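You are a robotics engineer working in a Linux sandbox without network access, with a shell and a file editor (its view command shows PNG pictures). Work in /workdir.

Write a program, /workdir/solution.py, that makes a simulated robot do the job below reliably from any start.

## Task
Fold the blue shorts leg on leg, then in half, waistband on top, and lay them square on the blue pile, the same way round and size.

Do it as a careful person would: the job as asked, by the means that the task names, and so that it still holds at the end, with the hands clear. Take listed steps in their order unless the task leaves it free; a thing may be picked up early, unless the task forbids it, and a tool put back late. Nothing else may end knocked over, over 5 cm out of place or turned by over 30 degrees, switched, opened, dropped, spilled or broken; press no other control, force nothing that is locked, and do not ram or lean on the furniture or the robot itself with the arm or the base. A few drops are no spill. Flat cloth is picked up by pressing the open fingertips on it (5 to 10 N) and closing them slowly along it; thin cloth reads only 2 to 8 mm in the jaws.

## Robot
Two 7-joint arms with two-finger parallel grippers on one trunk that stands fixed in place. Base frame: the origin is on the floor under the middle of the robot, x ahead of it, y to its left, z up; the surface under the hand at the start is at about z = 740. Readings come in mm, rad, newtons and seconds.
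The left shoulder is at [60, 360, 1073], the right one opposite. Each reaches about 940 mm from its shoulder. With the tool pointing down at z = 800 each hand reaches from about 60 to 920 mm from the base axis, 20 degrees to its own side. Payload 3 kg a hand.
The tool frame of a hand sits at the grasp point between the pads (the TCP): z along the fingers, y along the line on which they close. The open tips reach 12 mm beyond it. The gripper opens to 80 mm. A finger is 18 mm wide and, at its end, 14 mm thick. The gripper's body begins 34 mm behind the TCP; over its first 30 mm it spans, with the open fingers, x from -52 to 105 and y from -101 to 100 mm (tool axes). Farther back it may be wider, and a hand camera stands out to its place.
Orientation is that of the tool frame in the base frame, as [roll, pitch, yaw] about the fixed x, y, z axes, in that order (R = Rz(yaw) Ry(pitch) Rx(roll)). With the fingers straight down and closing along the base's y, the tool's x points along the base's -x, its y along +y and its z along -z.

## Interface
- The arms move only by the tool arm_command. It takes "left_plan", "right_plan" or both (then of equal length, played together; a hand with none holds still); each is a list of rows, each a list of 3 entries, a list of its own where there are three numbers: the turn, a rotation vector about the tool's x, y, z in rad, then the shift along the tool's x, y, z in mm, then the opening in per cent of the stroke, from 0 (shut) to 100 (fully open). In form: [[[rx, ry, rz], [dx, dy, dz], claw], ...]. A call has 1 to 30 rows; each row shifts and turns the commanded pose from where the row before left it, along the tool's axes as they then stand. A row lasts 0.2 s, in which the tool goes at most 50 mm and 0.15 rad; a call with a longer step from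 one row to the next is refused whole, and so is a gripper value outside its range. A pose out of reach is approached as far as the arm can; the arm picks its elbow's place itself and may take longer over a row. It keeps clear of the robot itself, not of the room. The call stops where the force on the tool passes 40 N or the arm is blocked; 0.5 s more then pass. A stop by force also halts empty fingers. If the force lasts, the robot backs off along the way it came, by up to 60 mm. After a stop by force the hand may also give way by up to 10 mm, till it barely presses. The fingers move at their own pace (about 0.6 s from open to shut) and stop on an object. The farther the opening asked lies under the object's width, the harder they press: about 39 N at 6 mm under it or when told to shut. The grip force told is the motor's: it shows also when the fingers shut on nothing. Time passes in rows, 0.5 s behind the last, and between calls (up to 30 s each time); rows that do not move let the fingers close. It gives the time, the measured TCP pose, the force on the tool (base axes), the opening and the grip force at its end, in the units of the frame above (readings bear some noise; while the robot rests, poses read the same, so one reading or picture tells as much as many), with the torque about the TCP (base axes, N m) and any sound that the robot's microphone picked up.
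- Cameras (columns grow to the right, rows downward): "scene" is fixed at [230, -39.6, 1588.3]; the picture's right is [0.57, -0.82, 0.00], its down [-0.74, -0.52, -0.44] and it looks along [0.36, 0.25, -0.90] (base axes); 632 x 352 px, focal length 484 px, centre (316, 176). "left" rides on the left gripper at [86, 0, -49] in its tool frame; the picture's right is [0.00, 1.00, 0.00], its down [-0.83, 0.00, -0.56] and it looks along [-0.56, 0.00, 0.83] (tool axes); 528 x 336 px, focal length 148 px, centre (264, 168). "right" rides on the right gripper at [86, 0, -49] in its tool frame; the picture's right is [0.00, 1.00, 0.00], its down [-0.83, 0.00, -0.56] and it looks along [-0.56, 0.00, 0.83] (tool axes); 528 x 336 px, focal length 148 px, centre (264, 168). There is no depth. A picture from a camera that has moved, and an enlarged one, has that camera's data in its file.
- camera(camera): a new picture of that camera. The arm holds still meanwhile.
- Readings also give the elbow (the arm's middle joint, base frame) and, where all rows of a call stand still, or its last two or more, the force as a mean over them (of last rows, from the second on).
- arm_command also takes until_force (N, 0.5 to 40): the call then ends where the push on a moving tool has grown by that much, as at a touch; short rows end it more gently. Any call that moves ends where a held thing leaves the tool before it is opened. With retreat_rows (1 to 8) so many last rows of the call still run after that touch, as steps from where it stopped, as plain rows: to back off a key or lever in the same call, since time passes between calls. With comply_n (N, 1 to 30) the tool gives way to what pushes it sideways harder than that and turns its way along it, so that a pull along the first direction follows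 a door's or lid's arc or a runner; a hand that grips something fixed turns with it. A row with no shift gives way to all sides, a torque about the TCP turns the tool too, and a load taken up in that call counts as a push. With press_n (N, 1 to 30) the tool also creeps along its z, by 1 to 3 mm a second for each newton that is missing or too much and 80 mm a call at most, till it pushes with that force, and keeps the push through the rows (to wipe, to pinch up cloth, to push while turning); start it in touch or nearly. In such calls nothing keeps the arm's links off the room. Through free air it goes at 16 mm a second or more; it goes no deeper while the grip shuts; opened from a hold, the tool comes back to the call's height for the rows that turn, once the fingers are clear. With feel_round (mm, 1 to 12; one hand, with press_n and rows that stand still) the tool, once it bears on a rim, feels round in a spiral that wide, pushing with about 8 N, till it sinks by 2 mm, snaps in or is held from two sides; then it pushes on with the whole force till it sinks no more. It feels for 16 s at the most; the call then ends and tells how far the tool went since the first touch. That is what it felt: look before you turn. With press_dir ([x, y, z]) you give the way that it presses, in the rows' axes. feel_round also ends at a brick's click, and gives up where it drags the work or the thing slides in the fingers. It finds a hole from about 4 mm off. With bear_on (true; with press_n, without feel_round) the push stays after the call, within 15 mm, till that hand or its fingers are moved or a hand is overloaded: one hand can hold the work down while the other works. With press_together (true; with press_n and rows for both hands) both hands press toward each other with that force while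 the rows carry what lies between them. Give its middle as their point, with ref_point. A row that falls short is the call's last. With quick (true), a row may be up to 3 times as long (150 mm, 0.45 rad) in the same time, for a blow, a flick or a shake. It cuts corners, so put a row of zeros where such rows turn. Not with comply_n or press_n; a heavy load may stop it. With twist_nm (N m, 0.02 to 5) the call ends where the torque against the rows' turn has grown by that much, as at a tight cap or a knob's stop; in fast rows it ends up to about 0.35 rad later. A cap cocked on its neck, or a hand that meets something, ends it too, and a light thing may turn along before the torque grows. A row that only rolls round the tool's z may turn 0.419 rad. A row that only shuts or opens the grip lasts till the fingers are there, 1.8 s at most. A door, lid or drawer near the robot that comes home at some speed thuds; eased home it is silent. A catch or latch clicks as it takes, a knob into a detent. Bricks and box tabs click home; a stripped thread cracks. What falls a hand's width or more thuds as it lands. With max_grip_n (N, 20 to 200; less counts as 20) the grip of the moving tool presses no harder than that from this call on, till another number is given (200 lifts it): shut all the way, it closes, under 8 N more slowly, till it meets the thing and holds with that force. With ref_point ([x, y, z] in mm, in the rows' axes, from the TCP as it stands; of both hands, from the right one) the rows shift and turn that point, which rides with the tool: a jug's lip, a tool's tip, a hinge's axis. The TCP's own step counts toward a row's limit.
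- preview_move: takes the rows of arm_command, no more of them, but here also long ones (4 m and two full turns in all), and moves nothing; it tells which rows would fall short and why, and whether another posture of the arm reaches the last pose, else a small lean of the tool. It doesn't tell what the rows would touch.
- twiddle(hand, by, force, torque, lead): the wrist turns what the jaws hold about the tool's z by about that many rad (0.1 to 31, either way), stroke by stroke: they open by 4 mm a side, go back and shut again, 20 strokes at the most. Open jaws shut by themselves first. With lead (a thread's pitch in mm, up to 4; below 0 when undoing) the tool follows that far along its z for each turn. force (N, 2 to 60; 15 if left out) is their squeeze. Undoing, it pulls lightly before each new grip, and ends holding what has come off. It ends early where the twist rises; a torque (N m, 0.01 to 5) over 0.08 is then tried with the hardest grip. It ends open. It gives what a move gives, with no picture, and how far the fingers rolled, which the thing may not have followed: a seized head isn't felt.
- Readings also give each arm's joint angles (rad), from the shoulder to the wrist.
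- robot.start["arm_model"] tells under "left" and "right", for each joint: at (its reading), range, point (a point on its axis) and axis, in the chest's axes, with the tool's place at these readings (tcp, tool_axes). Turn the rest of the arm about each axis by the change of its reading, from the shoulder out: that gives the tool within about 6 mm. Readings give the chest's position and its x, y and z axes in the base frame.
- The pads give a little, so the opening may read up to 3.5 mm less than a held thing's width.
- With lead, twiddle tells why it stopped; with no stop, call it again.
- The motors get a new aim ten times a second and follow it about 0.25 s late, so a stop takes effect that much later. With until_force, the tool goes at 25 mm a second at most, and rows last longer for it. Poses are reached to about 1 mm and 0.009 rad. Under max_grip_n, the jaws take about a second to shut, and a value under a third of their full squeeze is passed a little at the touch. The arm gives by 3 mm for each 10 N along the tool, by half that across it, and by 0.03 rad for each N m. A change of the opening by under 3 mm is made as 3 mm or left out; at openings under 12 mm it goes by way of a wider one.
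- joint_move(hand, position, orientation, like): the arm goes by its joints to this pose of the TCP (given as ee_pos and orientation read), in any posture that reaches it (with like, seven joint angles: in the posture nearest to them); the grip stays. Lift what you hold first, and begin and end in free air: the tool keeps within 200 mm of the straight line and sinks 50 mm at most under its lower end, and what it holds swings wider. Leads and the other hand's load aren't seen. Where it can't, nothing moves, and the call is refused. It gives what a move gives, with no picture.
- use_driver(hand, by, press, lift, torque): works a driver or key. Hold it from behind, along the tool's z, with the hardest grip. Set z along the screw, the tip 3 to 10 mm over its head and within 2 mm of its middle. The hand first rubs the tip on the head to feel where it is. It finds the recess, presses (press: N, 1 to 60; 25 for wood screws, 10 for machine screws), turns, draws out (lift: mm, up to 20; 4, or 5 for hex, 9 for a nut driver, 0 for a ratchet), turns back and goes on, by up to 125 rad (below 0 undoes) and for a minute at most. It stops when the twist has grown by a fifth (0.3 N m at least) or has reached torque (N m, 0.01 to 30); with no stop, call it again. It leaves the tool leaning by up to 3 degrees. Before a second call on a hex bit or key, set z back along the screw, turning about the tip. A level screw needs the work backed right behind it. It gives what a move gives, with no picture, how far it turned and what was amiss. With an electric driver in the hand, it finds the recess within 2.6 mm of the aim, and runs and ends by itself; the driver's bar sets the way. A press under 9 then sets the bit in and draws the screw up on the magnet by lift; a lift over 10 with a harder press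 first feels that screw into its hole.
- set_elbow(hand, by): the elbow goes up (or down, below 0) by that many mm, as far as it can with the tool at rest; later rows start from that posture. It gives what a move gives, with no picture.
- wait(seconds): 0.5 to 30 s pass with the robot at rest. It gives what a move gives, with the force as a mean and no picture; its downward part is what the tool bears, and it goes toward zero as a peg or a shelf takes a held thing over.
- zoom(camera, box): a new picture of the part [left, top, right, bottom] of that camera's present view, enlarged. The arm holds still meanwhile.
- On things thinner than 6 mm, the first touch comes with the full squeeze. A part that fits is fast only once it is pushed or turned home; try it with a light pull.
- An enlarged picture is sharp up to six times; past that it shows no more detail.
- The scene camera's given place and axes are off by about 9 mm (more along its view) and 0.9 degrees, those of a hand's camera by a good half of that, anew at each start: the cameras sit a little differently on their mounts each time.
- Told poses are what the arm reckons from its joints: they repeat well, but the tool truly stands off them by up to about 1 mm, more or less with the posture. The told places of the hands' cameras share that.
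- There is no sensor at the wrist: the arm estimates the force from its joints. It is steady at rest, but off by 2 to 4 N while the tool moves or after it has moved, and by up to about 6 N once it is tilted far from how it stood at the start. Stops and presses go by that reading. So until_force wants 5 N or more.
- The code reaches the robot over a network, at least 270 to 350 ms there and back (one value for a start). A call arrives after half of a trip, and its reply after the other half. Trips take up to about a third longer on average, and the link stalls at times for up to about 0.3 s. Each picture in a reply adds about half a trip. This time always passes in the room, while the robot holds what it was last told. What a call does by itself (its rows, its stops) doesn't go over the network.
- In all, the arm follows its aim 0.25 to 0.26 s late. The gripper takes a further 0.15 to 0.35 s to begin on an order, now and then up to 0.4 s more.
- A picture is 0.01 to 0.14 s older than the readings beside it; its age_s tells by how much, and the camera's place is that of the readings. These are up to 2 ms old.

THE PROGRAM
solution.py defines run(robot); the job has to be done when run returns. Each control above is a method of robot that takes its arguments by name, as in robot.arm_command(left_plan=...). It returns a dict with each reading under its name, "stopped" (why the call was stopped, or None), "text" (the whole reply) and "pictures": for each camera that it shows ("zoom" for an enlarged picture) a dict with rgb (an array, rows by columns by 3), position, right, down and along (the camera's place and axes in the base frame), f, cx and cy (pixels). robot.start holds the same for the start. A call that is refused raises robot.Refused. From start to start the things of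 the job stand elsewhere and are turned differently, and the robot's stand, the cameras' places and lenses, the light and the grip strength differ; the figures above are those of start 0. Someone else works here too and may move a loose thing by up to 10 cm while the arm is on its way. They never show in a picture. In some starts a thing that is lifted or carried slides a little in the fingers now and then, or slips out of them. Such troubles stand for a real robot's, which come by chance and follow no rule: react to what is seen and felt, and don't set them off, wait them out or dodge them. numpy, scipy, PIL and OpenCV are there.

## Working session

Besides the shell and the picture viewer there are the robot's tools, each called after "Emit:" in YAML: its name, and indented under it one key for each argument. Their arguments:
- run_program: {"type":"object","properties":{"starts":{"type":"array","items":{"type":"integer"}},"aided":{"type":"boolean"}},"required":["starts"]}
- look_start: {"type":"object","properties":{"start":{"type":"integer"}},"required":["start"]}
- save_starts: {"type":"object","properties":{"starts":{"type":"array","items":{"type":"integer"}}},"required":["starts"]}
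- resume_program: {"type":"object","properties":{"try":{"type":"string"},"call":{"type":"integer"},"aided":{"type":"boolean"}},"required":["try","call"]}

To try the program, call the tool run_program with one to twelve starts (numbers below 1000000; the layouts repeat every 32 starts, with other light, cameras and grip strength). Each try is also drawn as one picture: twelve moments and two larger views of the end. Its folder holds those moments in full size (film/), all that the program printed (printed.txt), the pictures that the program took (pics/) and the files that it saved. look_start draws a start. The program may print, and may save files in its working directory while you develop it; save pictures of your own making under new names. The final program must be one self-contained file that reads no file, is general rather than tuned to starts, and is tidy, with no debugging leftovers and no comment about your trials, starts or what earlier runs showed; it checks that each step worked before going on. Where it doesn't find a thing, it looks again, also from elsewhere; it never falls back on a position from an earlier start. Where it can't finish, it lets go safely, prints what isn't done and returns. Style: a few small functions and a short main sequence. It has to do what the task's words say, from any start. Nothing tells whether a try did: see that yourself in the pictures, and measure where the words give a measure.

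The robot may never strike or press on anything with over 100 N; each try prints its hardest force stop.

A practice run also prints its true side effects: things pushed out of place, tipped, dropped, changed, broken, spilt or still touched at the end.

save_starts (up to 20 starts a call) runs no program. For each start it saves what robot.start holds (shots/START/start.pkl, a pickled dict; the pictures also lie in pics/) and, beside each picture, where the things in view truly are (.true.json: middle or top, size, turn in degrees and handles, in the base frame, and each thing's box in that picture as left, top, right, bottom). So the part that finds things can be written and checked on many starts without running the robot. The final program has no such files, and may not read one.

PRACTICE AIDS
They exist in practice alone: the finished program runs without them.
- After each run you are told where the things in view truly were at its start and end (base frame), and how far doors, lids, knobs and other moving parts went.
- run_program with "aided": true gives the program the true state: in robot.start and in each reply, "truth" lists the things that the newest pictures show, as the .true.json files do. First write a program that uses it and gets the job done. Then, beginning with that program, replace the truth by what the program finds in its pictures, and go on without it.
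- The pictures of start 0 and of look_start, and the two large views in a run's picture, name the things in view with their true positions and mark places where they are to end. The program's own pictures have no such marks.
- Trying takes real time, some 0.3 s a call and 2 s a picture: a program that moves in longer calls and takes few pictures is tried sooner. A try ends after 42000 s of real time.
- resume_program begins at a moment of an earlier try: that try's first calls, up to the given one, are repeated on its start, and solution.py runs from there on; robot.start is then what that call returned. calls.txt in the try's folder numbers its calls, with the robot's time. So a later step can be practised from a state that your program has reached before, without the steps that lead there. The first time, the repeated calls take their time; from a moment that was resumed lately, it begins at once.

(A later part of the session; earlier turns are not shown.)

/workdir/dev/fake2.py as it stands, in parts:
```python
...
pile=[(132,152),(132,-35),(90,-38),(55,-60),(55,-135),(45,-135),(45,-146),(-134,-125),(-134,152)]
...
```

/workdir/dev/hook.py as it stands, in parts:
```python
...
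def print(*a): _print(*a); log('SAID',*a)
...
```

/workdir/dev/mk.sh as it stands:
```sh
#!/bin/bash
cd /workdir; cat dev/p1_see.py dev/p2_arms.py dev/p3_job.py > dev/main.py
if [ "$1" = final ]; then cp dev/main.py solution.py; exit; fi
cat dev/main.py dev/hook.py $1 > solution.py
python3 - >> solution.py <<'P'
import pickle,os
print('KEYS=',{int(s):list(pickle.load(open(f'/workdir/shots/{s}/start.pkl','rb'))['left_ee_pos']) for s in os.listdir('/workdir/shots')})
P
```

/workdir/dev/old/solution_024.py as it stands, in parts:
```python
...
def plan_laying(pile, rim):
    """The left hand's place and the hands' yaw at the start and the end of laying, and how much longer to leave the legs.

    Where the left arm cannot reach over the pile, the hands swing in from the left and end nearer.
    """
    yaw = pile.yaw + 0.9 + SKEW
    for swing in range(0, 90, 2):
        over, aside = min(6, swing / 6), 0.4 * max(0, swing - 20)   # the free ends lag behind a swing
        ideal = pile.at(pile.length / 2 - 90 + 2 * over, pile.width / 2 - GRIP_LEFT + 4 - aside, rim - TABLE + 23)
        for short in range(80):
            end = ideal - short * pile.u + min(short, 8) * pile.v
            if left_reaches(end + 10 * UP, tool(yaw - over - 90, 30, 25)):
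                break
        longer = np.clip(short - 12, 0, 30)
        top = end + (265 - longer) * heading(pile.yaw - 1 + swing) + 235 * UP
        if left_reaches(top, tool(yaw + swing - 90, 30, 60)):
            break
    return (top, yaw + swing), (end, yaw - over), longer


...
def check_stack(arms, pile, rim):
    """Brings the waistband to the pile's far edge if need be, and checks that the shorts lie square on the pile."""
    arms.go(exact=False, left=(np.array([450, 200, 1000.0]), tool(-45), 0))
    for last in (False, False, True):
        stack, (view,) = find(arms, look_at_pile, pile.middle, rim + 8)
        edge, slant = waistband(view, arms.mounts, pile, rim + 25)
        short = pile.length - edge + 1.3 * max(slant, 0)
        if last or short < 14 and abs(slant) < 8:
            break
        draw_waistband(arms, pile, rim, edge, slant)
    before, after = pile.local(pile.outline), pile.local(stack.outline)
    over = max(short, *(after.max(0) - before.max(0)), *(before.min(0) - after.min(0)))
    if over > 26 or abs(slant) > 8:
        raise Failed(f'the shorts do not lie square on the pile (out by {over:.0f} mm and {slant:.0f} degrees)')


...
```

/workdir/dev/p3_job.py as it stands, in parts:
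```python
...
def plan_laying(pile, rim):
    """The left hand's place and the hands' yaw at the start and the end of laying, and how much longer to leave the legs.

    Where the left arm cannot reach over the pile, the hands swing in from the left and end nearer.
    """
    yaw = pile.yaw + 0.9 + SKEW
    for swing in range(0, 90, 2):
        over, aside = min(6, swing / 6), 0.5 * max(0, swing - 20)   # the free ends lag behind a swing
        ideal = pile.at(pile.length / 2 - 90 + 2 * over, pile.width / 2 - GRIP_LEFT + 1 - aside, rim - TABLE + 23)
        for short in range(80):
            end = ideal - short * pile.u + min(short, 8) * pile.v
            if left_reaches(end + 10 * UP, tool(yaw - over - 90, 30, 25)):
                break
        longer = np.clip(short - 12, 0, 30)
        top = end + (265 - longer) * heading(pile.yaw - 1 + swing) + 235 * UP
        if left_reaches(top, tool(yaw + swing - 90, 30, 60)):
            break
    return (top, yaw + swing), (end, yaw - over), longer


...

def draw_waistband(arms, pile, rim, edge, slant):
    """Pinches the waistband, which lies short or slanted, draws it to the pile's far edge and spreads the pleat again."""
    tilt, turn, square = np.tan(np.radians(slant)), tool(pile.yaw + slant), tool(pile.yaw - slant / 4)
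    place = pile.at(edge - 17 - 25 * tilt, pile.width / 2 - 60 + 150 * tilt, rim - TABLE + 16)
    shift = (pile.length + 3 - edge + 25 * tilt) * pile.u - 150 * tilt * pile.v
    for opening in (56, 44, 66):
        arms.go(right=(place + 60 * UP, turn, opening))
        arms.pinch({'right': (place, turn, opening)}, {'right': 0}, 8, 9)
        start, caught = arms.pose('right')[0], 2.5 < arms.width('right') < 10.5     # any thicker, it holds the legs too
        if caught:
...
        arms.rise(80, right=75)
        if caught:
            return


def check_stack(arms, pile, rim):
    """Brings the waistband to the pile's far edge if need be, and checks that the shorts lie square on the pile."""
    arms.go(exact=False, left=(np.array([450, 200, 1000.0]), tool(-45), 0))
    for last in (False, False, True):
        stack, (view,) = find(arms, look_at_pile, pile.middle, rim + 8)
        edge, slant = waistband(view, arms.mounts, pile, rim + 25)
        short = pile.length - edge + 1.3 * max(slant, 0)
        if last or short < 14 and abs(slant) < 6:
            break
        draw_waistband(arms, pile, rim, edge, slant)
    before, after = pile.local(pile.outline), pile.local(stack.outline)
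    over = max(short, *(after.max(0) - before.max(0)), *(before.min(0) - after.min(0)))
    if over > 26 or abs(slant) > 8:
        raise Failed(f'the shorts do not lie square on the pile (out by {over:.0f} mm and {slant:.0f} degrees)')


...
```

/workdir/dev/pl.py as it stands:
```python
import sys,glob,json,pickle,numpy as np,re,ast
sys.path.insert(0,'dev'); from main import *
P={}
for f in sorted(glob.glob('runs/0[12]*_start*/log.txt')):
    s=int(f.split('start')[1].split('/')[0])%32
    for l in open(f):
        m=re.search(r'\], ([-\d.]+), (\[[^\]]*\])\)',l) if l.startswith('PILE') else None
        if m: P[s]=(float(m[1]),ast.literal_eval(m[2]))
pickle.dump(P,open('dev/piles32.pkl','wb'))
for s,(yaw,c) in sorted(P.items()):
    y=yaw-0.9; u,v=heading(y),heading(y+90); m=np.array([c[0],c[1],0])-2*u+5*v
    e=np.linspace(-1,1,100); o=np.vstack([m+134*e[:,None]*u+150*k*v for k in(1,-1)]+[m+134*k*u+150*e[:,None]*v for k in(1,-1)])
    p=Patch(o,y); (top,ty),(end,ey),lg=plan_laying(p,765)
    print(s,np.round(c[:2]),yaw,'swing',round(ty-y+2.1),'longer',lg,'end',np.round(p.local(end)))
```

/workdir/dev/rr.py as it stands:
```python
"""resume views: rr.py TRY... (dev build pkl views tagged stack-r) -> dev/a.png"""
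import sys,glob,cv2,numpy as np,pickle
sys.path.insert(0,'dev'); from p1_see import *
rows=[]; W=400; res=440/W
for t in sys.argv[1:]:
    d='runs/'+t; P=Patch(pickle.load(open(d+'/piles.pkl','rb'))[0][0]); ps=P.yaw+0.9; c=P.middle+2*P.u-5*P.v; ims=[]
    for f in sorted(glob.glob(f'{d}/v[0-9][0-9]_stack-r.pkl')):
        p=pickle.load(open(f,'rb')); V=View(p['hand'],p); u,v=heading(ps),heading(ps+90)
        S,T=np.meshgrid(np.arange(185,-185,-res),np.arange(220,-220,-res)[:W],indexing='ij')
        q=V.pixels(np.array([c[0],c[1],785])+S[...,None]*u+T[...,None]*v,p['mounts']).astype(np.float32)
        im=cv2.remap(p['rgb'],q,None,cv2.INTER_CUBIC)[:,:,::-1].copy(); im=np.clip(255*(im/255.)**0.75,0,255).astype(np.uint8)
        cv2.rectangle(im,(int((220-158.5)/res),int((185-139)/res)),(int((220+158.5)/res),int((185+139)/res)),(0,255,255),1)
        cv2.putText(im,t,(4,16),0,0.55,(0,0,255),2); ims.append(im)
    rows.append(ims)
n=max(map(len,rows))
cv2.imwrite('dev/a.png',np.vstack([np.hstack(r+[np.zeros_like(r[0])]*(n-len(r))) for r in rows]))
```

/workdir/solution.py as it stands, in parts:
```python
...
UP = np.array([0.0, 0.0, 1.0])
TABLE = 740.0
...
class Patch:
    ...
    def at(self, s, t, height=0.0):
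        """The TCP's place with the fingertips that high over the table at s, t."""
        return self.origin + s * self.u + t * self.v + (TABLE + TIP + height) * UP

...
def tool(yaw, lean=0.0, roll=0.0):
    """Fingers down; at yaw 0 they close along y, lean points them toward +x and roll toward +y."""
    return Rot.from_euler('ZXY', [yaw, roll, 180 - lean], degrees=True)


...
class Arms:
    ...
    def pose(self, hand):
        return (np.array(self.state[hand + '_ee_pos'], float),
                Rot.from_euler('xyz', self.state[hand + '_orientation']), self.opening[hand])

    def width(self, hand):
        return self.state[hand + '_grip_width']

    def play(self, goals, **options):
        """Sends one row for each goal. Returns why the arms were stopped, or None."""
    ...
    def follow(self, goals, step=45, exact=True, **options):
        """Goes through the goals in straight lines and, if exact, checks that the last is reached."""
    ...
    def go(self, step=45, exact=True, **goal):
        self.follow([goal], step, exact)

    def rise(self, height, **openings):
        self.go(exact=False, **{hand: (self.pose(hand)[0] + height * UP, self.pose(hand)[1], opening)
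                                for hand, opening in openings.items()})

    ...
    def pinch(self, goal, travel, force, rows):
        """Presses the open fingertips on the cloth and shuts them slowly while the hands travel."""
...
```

```bash
cd /workdir; for d in runs/027* runs/028*; do cut -c1-200 $d/log.txt | sed 's/| \[4[45][09], 200[^|]*//'; done; python3 dev/rr.py 027_start110 028_start131
```

```text
PILE o[510, -426] yaw -20.5 size [270, 305] rim 763.6 
    1 stack  | [637, -354, 1050] F[-3, -1, -2] w0.0 
    2 stack  | [637, -355, 1051] F[-3, -1, -2] w0.0 
PILE o[498, -412] yaw -19.25 size [284, 331] rim 771.6 ([10, -17], -20.0, [635.0, -478.0, 764.0])
OVER far,left [-4, 26] near,right [20, 1] ([[184, -146, 773], [192, -143, 785], [252, 11, 775], [247, -15, 786], [221, 175, 775]], 816.0)
BAND 238.0 8.0
    4 stack  | [755, -395, 852] F[-1, -1, -2] w45.4 
    5 stack  | [754, -396, 802] F[-2, 0, -3] w45.4 
    6 stack {'press_n': 8} | [755, -396, 790] F[-2, -1, 8] w6.4 
PINCH {'right': 6.4}
    7 stack  | [448, 200, 1000] F[1, 0, 0] w0.0 | [783, -429, 791] F[-6, 1, 9] w6.4 
    8 stack {'press_n': 6} | [784, -428, 791] F[0, 1, 6] w58.8 
    9 stack  | [782, -429, 864] F[-1, 0, -3] w59.4 
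    10 stack  | [637, -354, 1051] F[-5, 0, -2] w0.0 
PILE o[509, -420] yaw -20.0 size [279, 319] rim 771.6 ([0, -11], -20.0, [636.0, -478.0, 764.0])
OVER far,left [7, 13] near,right [4, 1] ([[184, -146, 773], [192, -143, 785], [272, -7, 774], [266, -30, 786], [267, 153, 790]], 821.0)
BAND 270.0 -1.0
SAID OK
PILE o[544, -403] yaw -24.5 size [269, 304] rim 763.6 
    1 stack  | [666, -341, 1051] F[1, 0, 2] w0.0 
    2 stack  | [667, -341, 1050] F[-2, 1, 0] w0.0 
PILE o[518, -378] yaw -25.25 size [299, 324] rim 771.6 ([20, -16], -24.0, [664.0, -465.0, 764.0])
OVER far,left [-3, 19] near,right [41, 1] ([[177, -143, 773], [188, -139, 782], [212, -2, 776], [206, -26, 797], [195, 165, 785]], 810.0)
BAND 202.0 4.0
    4 stack  | [754, -386, 853] F[-1, -1, 0] w44.5 
    5 stack  | [753, -387, 803] F[0, 1, -2] w44.5 
    6 stack {'press_n': 8} | [755, -386, 794] F[-1, -2, 8] w6.7 
PINCH {'right': 6.7}
    7 stack  | [814, -426, 792] F[-2, 2, 4] w6.5 
    8 stack {'press_n': 6} | [815, -425, 791] F[1, 1, 7] w58.8 
    9 stack  | [814, -426, 867] F[0, 0, 0] w59.4 
    10 stack  | [667, -340, 1051] F[-2, 1, 0] w0.0 
PILE o[544, -397] yaw -24.5 size [280, 316] rim 771.6 ([-2, -12], -24.0, [664.0, -465.0, 764.0])
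OVER far,left [10, 11] near,right [5, 0] ([[177, -143, 773], [188, -139, 781], [272, -3, 774], [270, -28, 787], [271, 153, 790]], 806.0)
BAND 271.0 -1.0
SAID OK
```

View /workdir/dev/a.png

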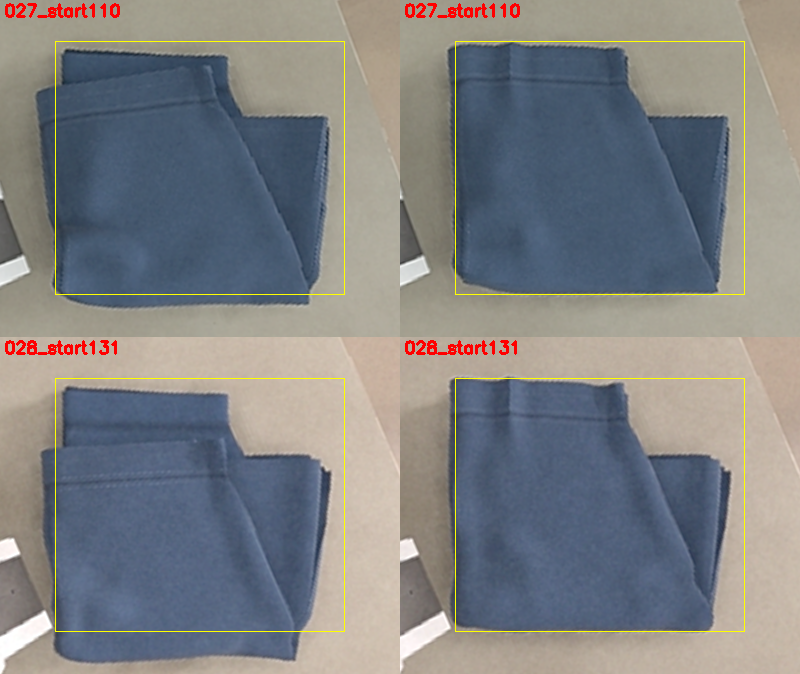

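```bash
cd /workdir; python3 - <<'E'
s=open('dev/p3_job.py').read()
a,b=s.index('def draw_waistband'),s.index('def check_stack')
new='''def draw_waistband(arms, pile, rim, edge, slant):
    """Pinches the waistband, which lies short or slanted, draws it to the pile's far edge and spreads the pleat again."""
    tilt, turn, square = np.tan(np.radians(slant)), tool(pile.yaw + slant), tool(pile.yaw - slant / 4)
    place = pile.at(edge - 17 - 25 * tilt, pile.width / 2 - 60 + 150 * tilt, rim - TABLE + 16)
    shift = (pile.length + 3 - edge + 25 * tilt) * pile.u - 150 * tilt * pile.v
    for opening in (56, 44, 66):
        arms.go(right=(place + 60 * UP, turn, opening))
        arms.pinch({'right': (place, turn, opening)}, {'right': 0}, 8, 9)
        start, caught = arms.pose('right')[0], 2.5 < arms.width('right') < 10.5     # any thicker, it holds the legs too
        if caught:
            way = [(start + 14 * UP, turn, 0), (start + shift + 14 * UP, square, 0), (start + shift, square, 0)]
            arms.follow([{'right': pose} for pose in way], 12)
        arms.play([{'right': (*arms.pose('right')[:2], wide)} for wide in (0, 0, 0, *range(10, 80, 5), 75, 75)], press_n=6)
        arms.rise(80, right=75)
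        if caught:
            return


'''
s=s[:a]+new+s[b:]
s=s.replace("0.4 * max(0, swing - 20)","0.5 * max(0, swing - 20)").replace("GRIP_LEFT + 4 - aside","GRIP_LEFT + 1 - aside").replace("short < 14 and abs(slant) < 8","short < 14 and abs(slant) < 6")
open('dev/p3_job.py','w').write(s)
E
dev/mk.sh final; diff dev/old/solution_024.py solution.py | grep -c '^[<>]'; python3 dev/pl.py | awk '$0 ~ /swing [3-9][0-9]/'; IK=1 timeout 500 python3 dev/fake2.py 3 2>&1 | tail -5 | cut -c1-200; dev/mk.sh final; wc -l solution.py
```

```text
26
3 [ 664. -465.] -24.0 swing 64 longer 20 end [ 24. 105.]
14 [ 636. -478.] -20.0 swing 62 longer 2 end [ 42. 106.]
17 [ 638. -506.] 4.0 swing 36 longer 0 end [ 44. 119.]
19 [ 695. -447.] 4.0 swing 42 longer 0 end [ 55. 109.]
22 [ 616. -512.] 4.0 swing 34 longer 0 end [ 51. 116.]
26 [ 646. -454.] -3.0 swing 40 longer 0 end [ 56. 109.]
28 [ 661. -451.] -3.0 swing 42 longer 0 end [ 56. 108.]
                 ~~~~~~~~~~~~~~~~~~~~~~^^^^^^^^^^^^^^^^^^^^
  File "/workdir/dev/fake2.py", line 19, in arm_command
    old=s.s; s.s=dict(s.s); s.n+=1; stage=S.DEV['stage']
                                          ^^^^^
AttributeError: module 's' has no attribute 'DEV'
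595 solution.py
```

```bash
cd /workdir; dev/mk.sh dev/v0.py; IK=1 timeout 500 python3 dev/fake2.py 3 2>&1 | tail -4 | cut -c1-200; dev/mk.sh final; python3 -c "import solution"; grep -c 'log(' solution.py
```

```text
The shorts are folded and lie on the pile.
calls 49 clock 134.2
2
```

Emit:
run_program:
  starts: [163,166,169,172,173,174,177,179,180,182,186,190]

```text
start 163: the program ran to its end; ended at 175 s after 75 calls; force stops 0; side effects: none; picture: runs/029_start163/film.png
truly, at the start (base frame, mm): blue shorts middle [578.0, 70.0, 743.0], its own corners (two of the hem, then the upper outer ends) [[340.0, 387.0, 746.0], [340.0, -247.0, 746.0], [820.0, -128.0, 747.0], [819.0, 265.0, 751.0]], the middle of its top edge [820.0, 70.0, 742.0], 100% lying open
truly, at the end (base frame, mm): blue shorts middle [658.0, -435.0, 782.0], its own corners (two of the hem, then the upper outer ends) [[652.0, -618.0, 773.0], [660.0, -610.0, 781.0], [787.0, -527.0, 774.0], [770.0, -547.0, 789.0]], the middle of its top edge [850.0, -386.0, 791.0], 31% lying open; folded blue shorts middle [664.0, -464.0, 764.0], turned -114.0 degrees; folded blue shorts middle [672.0, -449.0, 748.0], turned -116.0 degrees
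The shorts are folded and lie on the pile.

start 166: the program ran to its end; ended at 150 s after 67 calls; force stops 0; side effects: none; picture: runs/029_start166/film.png
truly, at the start (base frame, mm): blue shorts middle [528.0, 170.0, 743.0], its own corners (two of the hem, then the upper outer ends) [[290.0, 487.0, 746.0], [290.0, -147.0, 746.0], [770.0, -28.0, 747.0], [769.0, 365.0, 751.0]], the middle of its top edge [770.0, 170.0, 742.0], 100% lying open; folded blue shorts middle [443.0, -354.0, 764.0], turned -89.0 degrees; folded blue shorts middle [435.0, -357.0, 748.0], turned -91.0 degrees
truly, at the end (base frame, mm): blue shorts middle [430.0, -333.0, 781.0], its own corners (two of the hem, then the upper outer ends) [[484.0, -494.0, 773.0], [514.0, -504.0, 781.0], [575.0, -373.0, 775.0], [568.0, -398.0, 788.0]], the middle of its top edge [575.0, -207.0, 795.0], 31% lying open; folded blue shorts middle [443.0, -354.0, 764.0], turned -89.0 degrees; folded blue shorts middle [435.0, -357.0, 748.0], turned -91.0 degrees
The shorts are folded and lie on the pile.

start 169: the program ran to its end; ended at 153 s after 67 calls; force stops 0; side effects: none; picture: runs/029_start169/film.png
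truly, at the start (base frame, mm): blue shorts middle [505.0, 187.0, 743.0], its own corners (two of the hem, then the upper outer ends) [[278.0, 512.0, 747.0], [257.0, -122.0, 746.0], [740.0, -19.0, 747.0], [752.0, 373.0, 751.0]], the middle of its top edge [747.0, 179.0, 742.0], 100% lying open; folded blue shorts middle [523.0, -397.0, 764.0], turned -85.0 degrees; folded blue shorts middle [516.0, -396.0, 748.0], turned -87.0 degrees
truly, at the end (base frame, mm): blue shorts middle [509.0, -377.0, 781.0], its own corners (two of the hem, then the upper outer ends) [[556.0, -526.0, 773.0], [591.0, -556.0, 766.0], [657.0, -414.0, 774.0], [649.0, -427.0, 794.0]], the middle of its top edge [643.0, -234.0, 789.0], 31% lying open; folded blue shorts middle [523.0, -397.0, 764.0], turned -85.0 degrees; folded blue shorts middle [516.0, -396.0, 748.0], turned -87.0 degrees
The shorts are folded and lie on the pile.

start 172: the program ran to its end; ended at 157 s after 67 calls; force stops 0; side effects: none; picture: runs/029_start172/film.png
truly, at the start (base frame, mm): blue shorts middle [569.0, 109.0, 743.0], its own corners (two of the hem, then the upper outer ends) [[333.0, 428.0, 746.0], [329.0, -206.0, 746.0], [809.0, -91.0, 747.0], [811.0, 302.0, 751.0]], the middle of its top edge [811.0, 108.0, 742.0], 100% lying open; folded blue shorts middle [508.0, -492.0, 764.0], turned -98.0 degrees; folded blue shorts middle [503.0, -484.0, 748.0], turned -101.0 degrees
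truly, at the end (base frame, mm): blue shorts middle [499.0, -465.0, 782.0], its own corners (two of the hem, then the upper outer ends) [[538.0, -649.0, 773.0], [552.0, -652.0, 781.0], [642.0, -514.0, 774.0], [631.0, -550.0, 788.0]], the middle of its top edge [658.0, -359.0, 793.0], 32% lying open; folded blue shorts middle [508.0, -492.0, 764.0], turned -98.0 degrees; folded blue shorts middle [503.0, -484.0, 748.0], turned -101.0 degrees
The shorts are folded and lie on the pile.

start 173: the program ran to its end; ended at 155 s after 67 calls; force stops 0; side effects: none; picture: runs/029_start173/film.png
truly, at the start (base frame, mm): blue shorts middle [568.0, 123.0, 743.0], its own corners (two of the hem, then the upper outer ends) [[312.0, 426.0, 746.0], [349.0, -207.0, 746.0], [821.0, -61.0, 747.0], [797.0, 331.0, 751.0]], the middle of its top edge [810.0, 137.0, 742.0], 100% lying open; folded blue shorts middle [603.0, -499.0, 764.0], turned -81.0 degrees; folded blue shorts middle [597.0, -496.0, 748.0], turned -83.0 degrees
truly, at the end (base frame, mm): blue shorts middle [590.0, -482.0, 782.0], its own corners (two of the hem, then the upper outer ends) [[680.0, -637.0, 773.0], [685.0, -643.0, 786.0], [749.0, -507.0, 773.0], [744.0, -527.0, 790.0]], the middle of its top edge [724.0, -337.0, 794.0], 31% lying open; folded blue shorts middle [603.0, -499.0, 764.0], turned -81.0 degrees; folded blue shorts middle [597.0, -496.0, 748.0], turned -83.0 degrees
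The shorts are folded and lie on the pile.

start 174: the program ran to its end; ended at 177 s after 75 calls; force stops 0; side effects: none; picture: runs/029_start174/film.png
truly, at the start (base frame, mm): blue shorts middle [568.0, 120.0, 743.0], its own corners (two of the hem, then the upper outer ends) [[301.0, 413.0, 746.0], [361.0, -218.0, 746.0], [827.0, -55.0, 747.0], [790.0, 336.0, 751.0]], the middle of its top edge [809.0, 143.0, 742.0], 100% lying open; folded blue shorts middle [635.0, -478.0, 764.0], turned -110.0 degrees; folded blue shorts middle [639.0, -465.0, 748.0], turned -112.0 degrees
truly, at the end (base frame, mm): blue shorts middle [622.0, -450.0, 782.0], its own corners (two of the hem, then the upper outer ends) [[627.0, -627.0, 773.0], [633.0, -633.0, 788.0], [753.0, -535.0, 774.0], [738.0, -554.0, 787.0]], the middle of its top edge [813.0, -386.0, 789.0], 31% lying open; folded blue shorts middle [635.0, -478.0, 764.0], turned -110.0 degrees; folded blue shorts middle [639.0, -465.0, 748.0], turned -112.0 degrees
The shorts are folded and lie on the pile.

start 177: the program ran to its end; ended at 175 s after 75 calls; force stops 0; side effects: none; picture: runs/029_start177/film.png
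truly, at the start (base frame, mm): blue shorts middle [556.0, 107.0, 743.0], its own corners (two of the hem, then the upper outer ends) [[314.0, 421.0, 746.0], [323.0, -213.0, 746.0], [800.0, -88.0, 747.0], [794.0, 305.0, 751.0]], the middle of its top edge [798.0, 111.0, 742.0], 100% lying open; folded blue shorts middle [638.0, -506.0, 764.0], turned -86.0 degrees; folded blue shorts middle [631.0, -506.0, 748.0], turned -88.0 degrees
truly, at the end (base frame, mm): blue shorts middle [619.0, -478.0, 782.0], its own corners (two of the hem, then the upper outer ends) [[699.0, -644.0, 773.0], [703.0, -649.0, 789.0], [768.0, -497.0, 774.0], [765.0, -532.0, 785.0]], the middle of its top edge [756.0, -345.0, 789.0], 31% lying open; folded blue shorts middle [638.0, -506.0, 764.0], turned -86.0 degrees; folded blue shorts middle [631.0, -506.0, 748.0], turned -89.0 degrees
The shorts are folded and lie on the pile.

start 179: the program ran to its end; ended at 171 s after 75 calls; force stops 0; side effects: none; picture: runs/029_start179/film.png
truly, at the start (base frame, mm): blue shorts middle [625.0, 177.0, 743.0], its own corners (two of the hem, then the upper outer ends) [[351.0, 463.0, 746.0], [427.0, -166.0, 746.0], [889.0, 9.0, 747.0], [841.0, 399.0, 751.0]], the middle of its top edge [865.0, 206.0, 742.0], 100% lying open; folded blue shorts middle [695.0, -447.0, 764.0], turned -86.0 degrees; folded blue shorts middle [688.0, -447.0, 748.0], turned -89.0 degrees
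truly, at the end (base frame, mm): blue shorts middle [680.0, -430.0, 781.0], its own corners (two of the hem, then the upper outer ends) [[757.0, -604.0, 767.0], [772.0, -600.0, 775.0], [822.0, -464.0, 774.0], [822.0, -487.0, 788.0]], the middle of its top edge [819.0, -297.0, 785.0], 31% lying open; folded blue shorts middle [695.0, -447.0, 764.0], turned -86.0 degrees; folded blue shorts middle [688.0, -447.0, 748.0], turned -89.0 degrees
The shorts are folded and lie on the pile.

start 180: the program ran to its end; ended at 161 s after 69 calls; force stops 0; side effects: none; picture: runs/029_start180/film.png
truly, at the start (base frame, mm): blue shorts middle [572.0, 222.0, 743.0], its own corners (two of the hem, then the upper outer ends) [[337.0, 542.0, 746.0], [331.0, -92.0, 746.0], [811.0, 21.0, 747.0], [815.0, 414.0, 751.0]], the middle of its top edge [814.0, 220.0, 742.0], 100% lying open; folded blue shorts middle [478.0, -407.0, 764.0], turned -86.0 degrees; folded blue shorts middle [471.0, -407.0, 748.0], turned -89.0 degrees
truly, at the end (base frame, mm): blue shorts middle [468.0, -387.0, 781.0], its own corners (two of the hem, then the upper outer ends) [[510.0, -535.0, 773.0], [558.0, -554.0, 781.0], [622.0, -415.0, 774.0], [614.0, -440.0, 789.0]], the middle of its top edge [607.0, -250.0, 797.0], 32% lying open; folded blue shorts middle [478.0, -407.0, 764.0], turned -86.0 degrees; folded blue shorts middle [471.0, -407.0, 748.0], turned -89.0 degrees
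The shorts are folded and lie on the pile.

start 182: the program ran to its end; ended at 181 s after 77 calls; force stops 0; side effects: none; picture: runs/029_start182/film.png
truly, at the start (base frame, mm): blue shorts middle [578.0, 70.0, 743.0], its own corners (two of the hem, then the upper outer ends) [[340.0, 387.0, 746.0], [340.0, -247.0, 746.0], [820.0, -128.0, 747.0], [819.0, 265.0, 751.0]], the middle of its top edge [820.0, 70.0, 742.0], 100% lying open
truly, at the end (base frame, mm): blue shorts middle [596.0, -489.0, 782.0], its own corners (two of the hem, then the upper outer ends) [[678.0, -658.0, 773.0], [692.0, -647.0, 777.0], [739.0, -521.0, 774.0], [735.0, -542.0, 789.0]], the middle of its top edge [735.0, -356.0, 788.0], 31% lying open; folded blue shorts middle [616.0, -512.0, 764.0], turned -86.0 degrees; folded blue shorts middle [608.0, -511.0, 748.0], turned -89.0 degrees
The shorts are folded and lie on the pile.

start 186: the program ran to its end; ended at 146 s after 67 calls; force stops 0; side effects: none; picture: runs/029_start186/film.png
truly, at the start (base frame, mm): blue shorts middle [551.0, 101.0, 743.0], its own corners (two of the hem, then the upper outer ends) [[317.0, 421.0, 747.0], [310.0, -213.0, 746.0], [790.0, -100.0, 747.0], [794.0, 293.0, 751.0]], the middle of its top edge [793.0, 98.0, 742.0], 100% lying open; folded blue shorts middle [645.0, -454.0, 764.0], turned -93.0 degrees; folded blue shorts middle [637.0, -451.0, 748.0], turned -96.0 degrees
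truly, at the end (base frame, mm): blue shorts middle [633.0, -437.0, 783.0], its own corners (two of the hem, then the upper outer ends) [[687.0, -607.0, 773.0], [689.0, -622.0, 784.0], [780.0, -482.0, 774.0], [775.0, -508.0, 788.0]], the middle of its top edge [784.0, -315.0, 793.0], 30% lying open; folded blue shorts middle [645.0, -454.0, 764.0], turned -93.0 degrees; folded blue shorts middle [637.0, -451.0, 748.0], turned -96.0 degrees
The shorts are folded and lie on the pile.

start 190: the program ran to its end; ended at 153 s after 67 calls; force stops 0; side effects: none; picture: runs/029_start190/film.png
truly, at the start (base frame, mm): blue shorts middle [528.0, 170.0, 743.0], its own corners (two of the hem, then the upper outer ends) [[290.0, 487.0, 746.0], [290.0, -147.0, 746.0], [770.0, -28.0, 747.0], [769.0, 365.0, 751.0]], the middle of its top edge [770.0, 170.0, 742.0], 100% lying open; folded blue shorts middle [534.0, -373.0, 764.0], turned -109.0 degrees; folded blue shorts middle [537.0, -360.0, 748.0], turned -111.0 degrees
truly, at the end (base frame, mm): blue shorts middle [531.0, -347.0, 781.0], its own corners (two of the hem, then the upper outer ends) [[528.0, -544.0, 768.0], [544.0, -538.0, 775.0], [665.0, -417.0, 774.0], [649.0, -445.0, 786.0]], the middle of its top edge [707.0, -265.0, 791.0], 32% lying open; folded blue shorts middle [534.0, -373.0, 764.0], turned -109.0 degrees; folded blue shorts middle [537.0, -360.0, 748.0], turned -111.0 degrees
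The shorts are folded and lie on the pile.
```

```bash
cd /workdir; R=$(ls runs | tail -1 | cut -c1-3); echo $R; python3 dev/ev.py $R 4 - all | sort -n
```

```text
029
163 087_right.png rim 766 L 267 W 302 edge 187 slant 4 outline s -39..266 t -155..168
163 097_right.png rim 766 L 267 W 302 edge 269 slant -2 outline s -10..278 t -155..157
166 087_right.png rim 764 L 271 W 303 edge 267 slant -1 outline s -11..275 t -164..152
169 088_right.png rim 765 L 267 W 300 edge 262 slant -2 outline s -11..270 t -170..159
172 088_right.png rim 764 L 269 W 304 edge 264 slant 2 outline s -10..272 t -162..165
173 088_right.png rim 764 L 268 W 301 edge 274 slant -3 outline s -10..286 t -167..152
174 087_right.png rim 762 L 272 W 305 edge 240 slant 6 outline s -26..271 t -161..173
174 097_right.png rim 762 L 272 W 305 edge 272 slant -4 outline s -12..281 t -161..155
177 087_right.png rim 765 L 269 W 303 edge 252 slant 6 outline s -14..268 t -160..160
177 097_right.png rim 765 L 269 W 303 edge 267 slant -1 outline s -12..272 t -160..162
179 087_right.png rim 765 L 268 W 300 edge 250 slant 4 outline s -15..267 t -164..151
179 097_right.png rim 765 L 268 W 300 edge 268 slant -2 outline s -9..272 t -166..151
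180 089_right.png rim 765 L 268 W 301 edge 270 slant 0 outline s -7..279 t -167..154
182 090_right.png rim 766 L 267 W 299 edge 250 slant 0 outline s -21..267 t -161..154
182 100_right.png rim 766 L 267 W 299 edge 265 slant -2 outline s -12..269 t -161..156
186 087_right.png rim 764 L 270 W 303 edge 265 slant 2 outline s -10..273 t -175..154
190 087_right.png rim 762 L 269 W 305 edge 267 slant 3 outline s -6..275 t -169..169
```

View /workdir/dev/a.png

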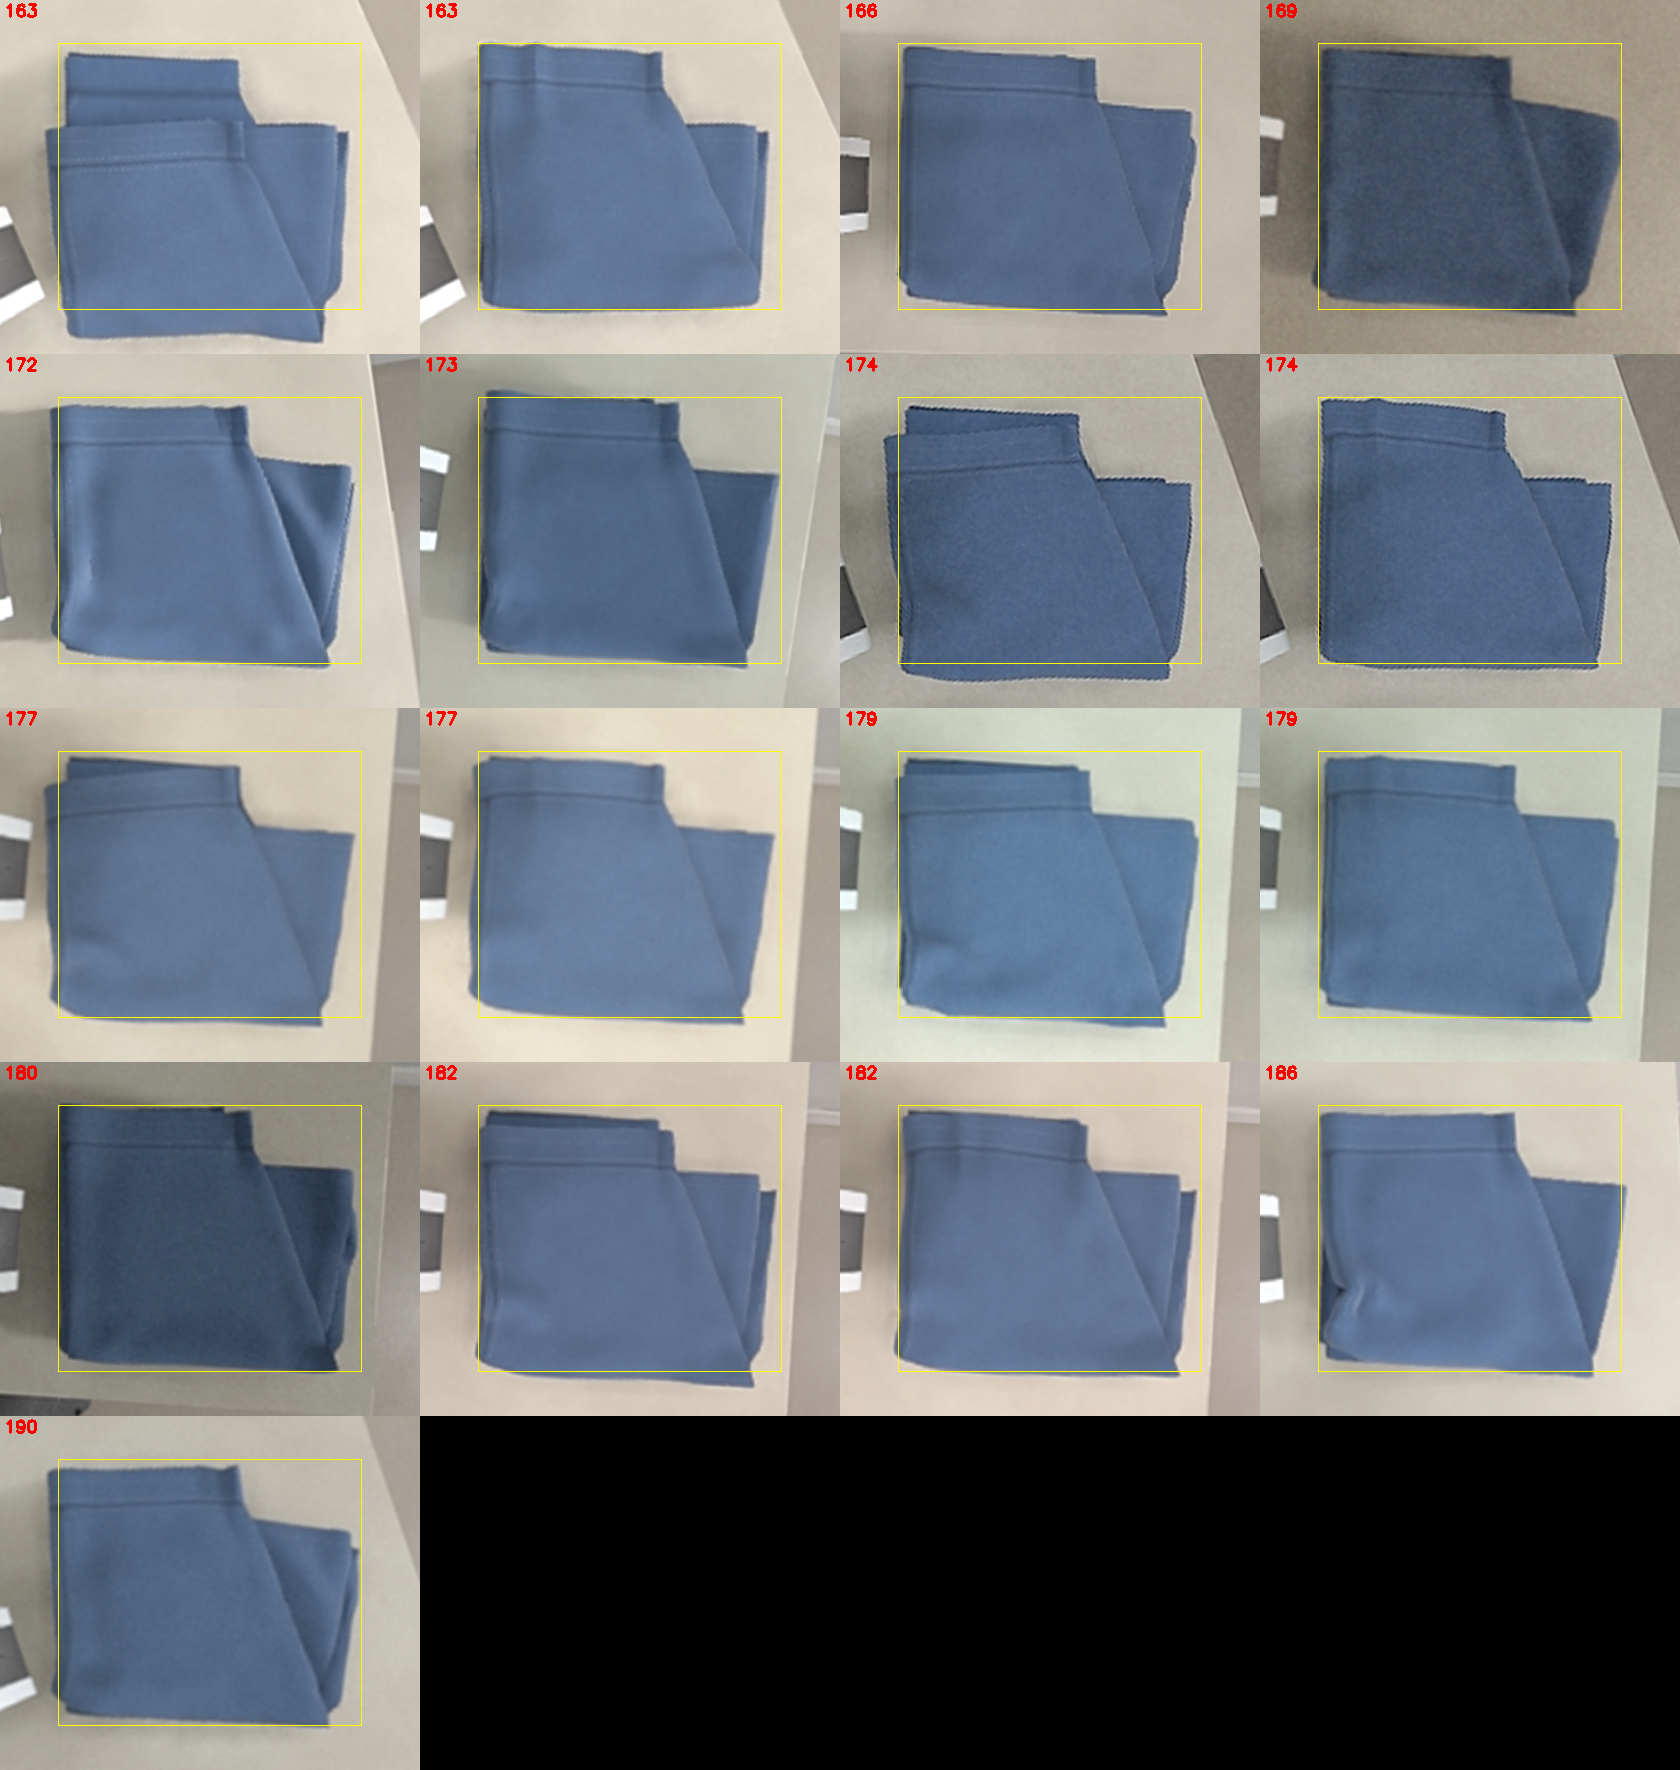

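```bash
cd /workdir; cat > dev/t29.py <<'E'
import numpy as np
D={163:((664,-464,-114),(652,-618),(660,-610),(787,-527),(770,-547),(850,-386)),166:((443,-354,-89),(484,-494),(514,-504),(575,-373),(568,-398),(575,-207)),169:((523,-397,-85),(556,-526),(591,-556),(657,-414),(649,-427),(643,-234)),172:((508,-492,-98),(538,-649),(552,-652),(642,-514),(631,-550),(658,-359)),173:((603,-499,-81),(680,-637),(685,-643),(749,-507),(744,-527),(724,-337)),174:((635,-478,-110),(627,-627),(633,-633),(753,-535),(738,-554),(813,-386)),177:((638,-506,-86),(699,-644),(703,-649),(768,-497),(765,-532),(756,-345)),179:((695,-447,-86),(757,-604),(772,-600),(822,-464),(822,-487),(819,-297)),180:((478,-407,-86),(510,-535),(558,-554),(622,-415),(614,-440),(607,-250)),182:((616,-512,-86),(678,-658),(692,-647),(739,-521),(735,-542),(735,-356)),186:((645,-454,-93),(687,-607),(689,-622),(780,-482),(775,-508),(784,-315)),190:((534,-373,-109),(528,-544),(544,-538),(665,-417),(649,-445),(707,-265))}
for k,v in D.items():
    x,y,a=v[0]; a=np.radians(a+90); u=np.array([np.cos(a),np.sin(a)]); w=np.array([-u[1],u[0]])
    print(k,k%32,' '.join('(%4.0f,%4.0f)'%((np.array(p)-[x,y])@u,(np.array(p)-[x,y])@w) for p in v[1:]))
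E
python3 dev/t29.py; cmp solution.py runs/029_start186/solution.py && echo same; python3 - <<'E'
import cv2,numpy as np
ims=[cv2.resize(cv2.imread(f'/workdir/runs/029_start{s}/film.png')[640:930,780:1130],None,fx=1.5,fy=1.5,interpolation=cv2.INTER_CUBIC) for s in (186,180,163,190,172,182)]
cv2.imwrite('/workdir/dev/b.png',np.vstack([np.hstack(ims[:3]),np.hstack(ims[3:])]))
E
```

```text
163 3 (  52,-146) (  56,-135) ( 138,  -8) ( 131, -33) ( 138, 147)
166 6 (  39,-141) (  68,-151) ( 132, -21) ( 124, -46) ( 135, 145)
169 9 (  22,-131) (  54,-164) ( 132, -29) ( 123, -41) ( 134, 152)
172 12 (  52,-151) (  66,-152) ( 136,  -3) ( 130, -40) ( 130, 153)
173 13 (  54,-148) (  58,-155) ( 143, -31) ( 135, -50) ( 145, 141)
174 14 (  43,-143) (  51,-146) ( 130, -13) ( 123, -36) ( 136, 147)
177 17 (  51,-142) (  55,-147) ( 130,  -0) ( 125, -35) ( 129, 152)
179 19 (  51,-161) (  66,-158) ( 126, -26) ( 124, -49) ( 134, 141)
180 20 (  23,-130) (  70,-152) ( 143, -18) ( 133, -42) ( 140, 148)
182 22 (  52,-150) (  66,-140) ( 122, -18) ( 117, -38) ( 130, 147)
186 26 (  50,-151) (  53,-165) ( 136, -21) ( 133, -47) ( 132, 146)
190 30 (  50,-164) (  63,-153) ( 138,   1) ( 132, -31) ( 128, 158)
same
```

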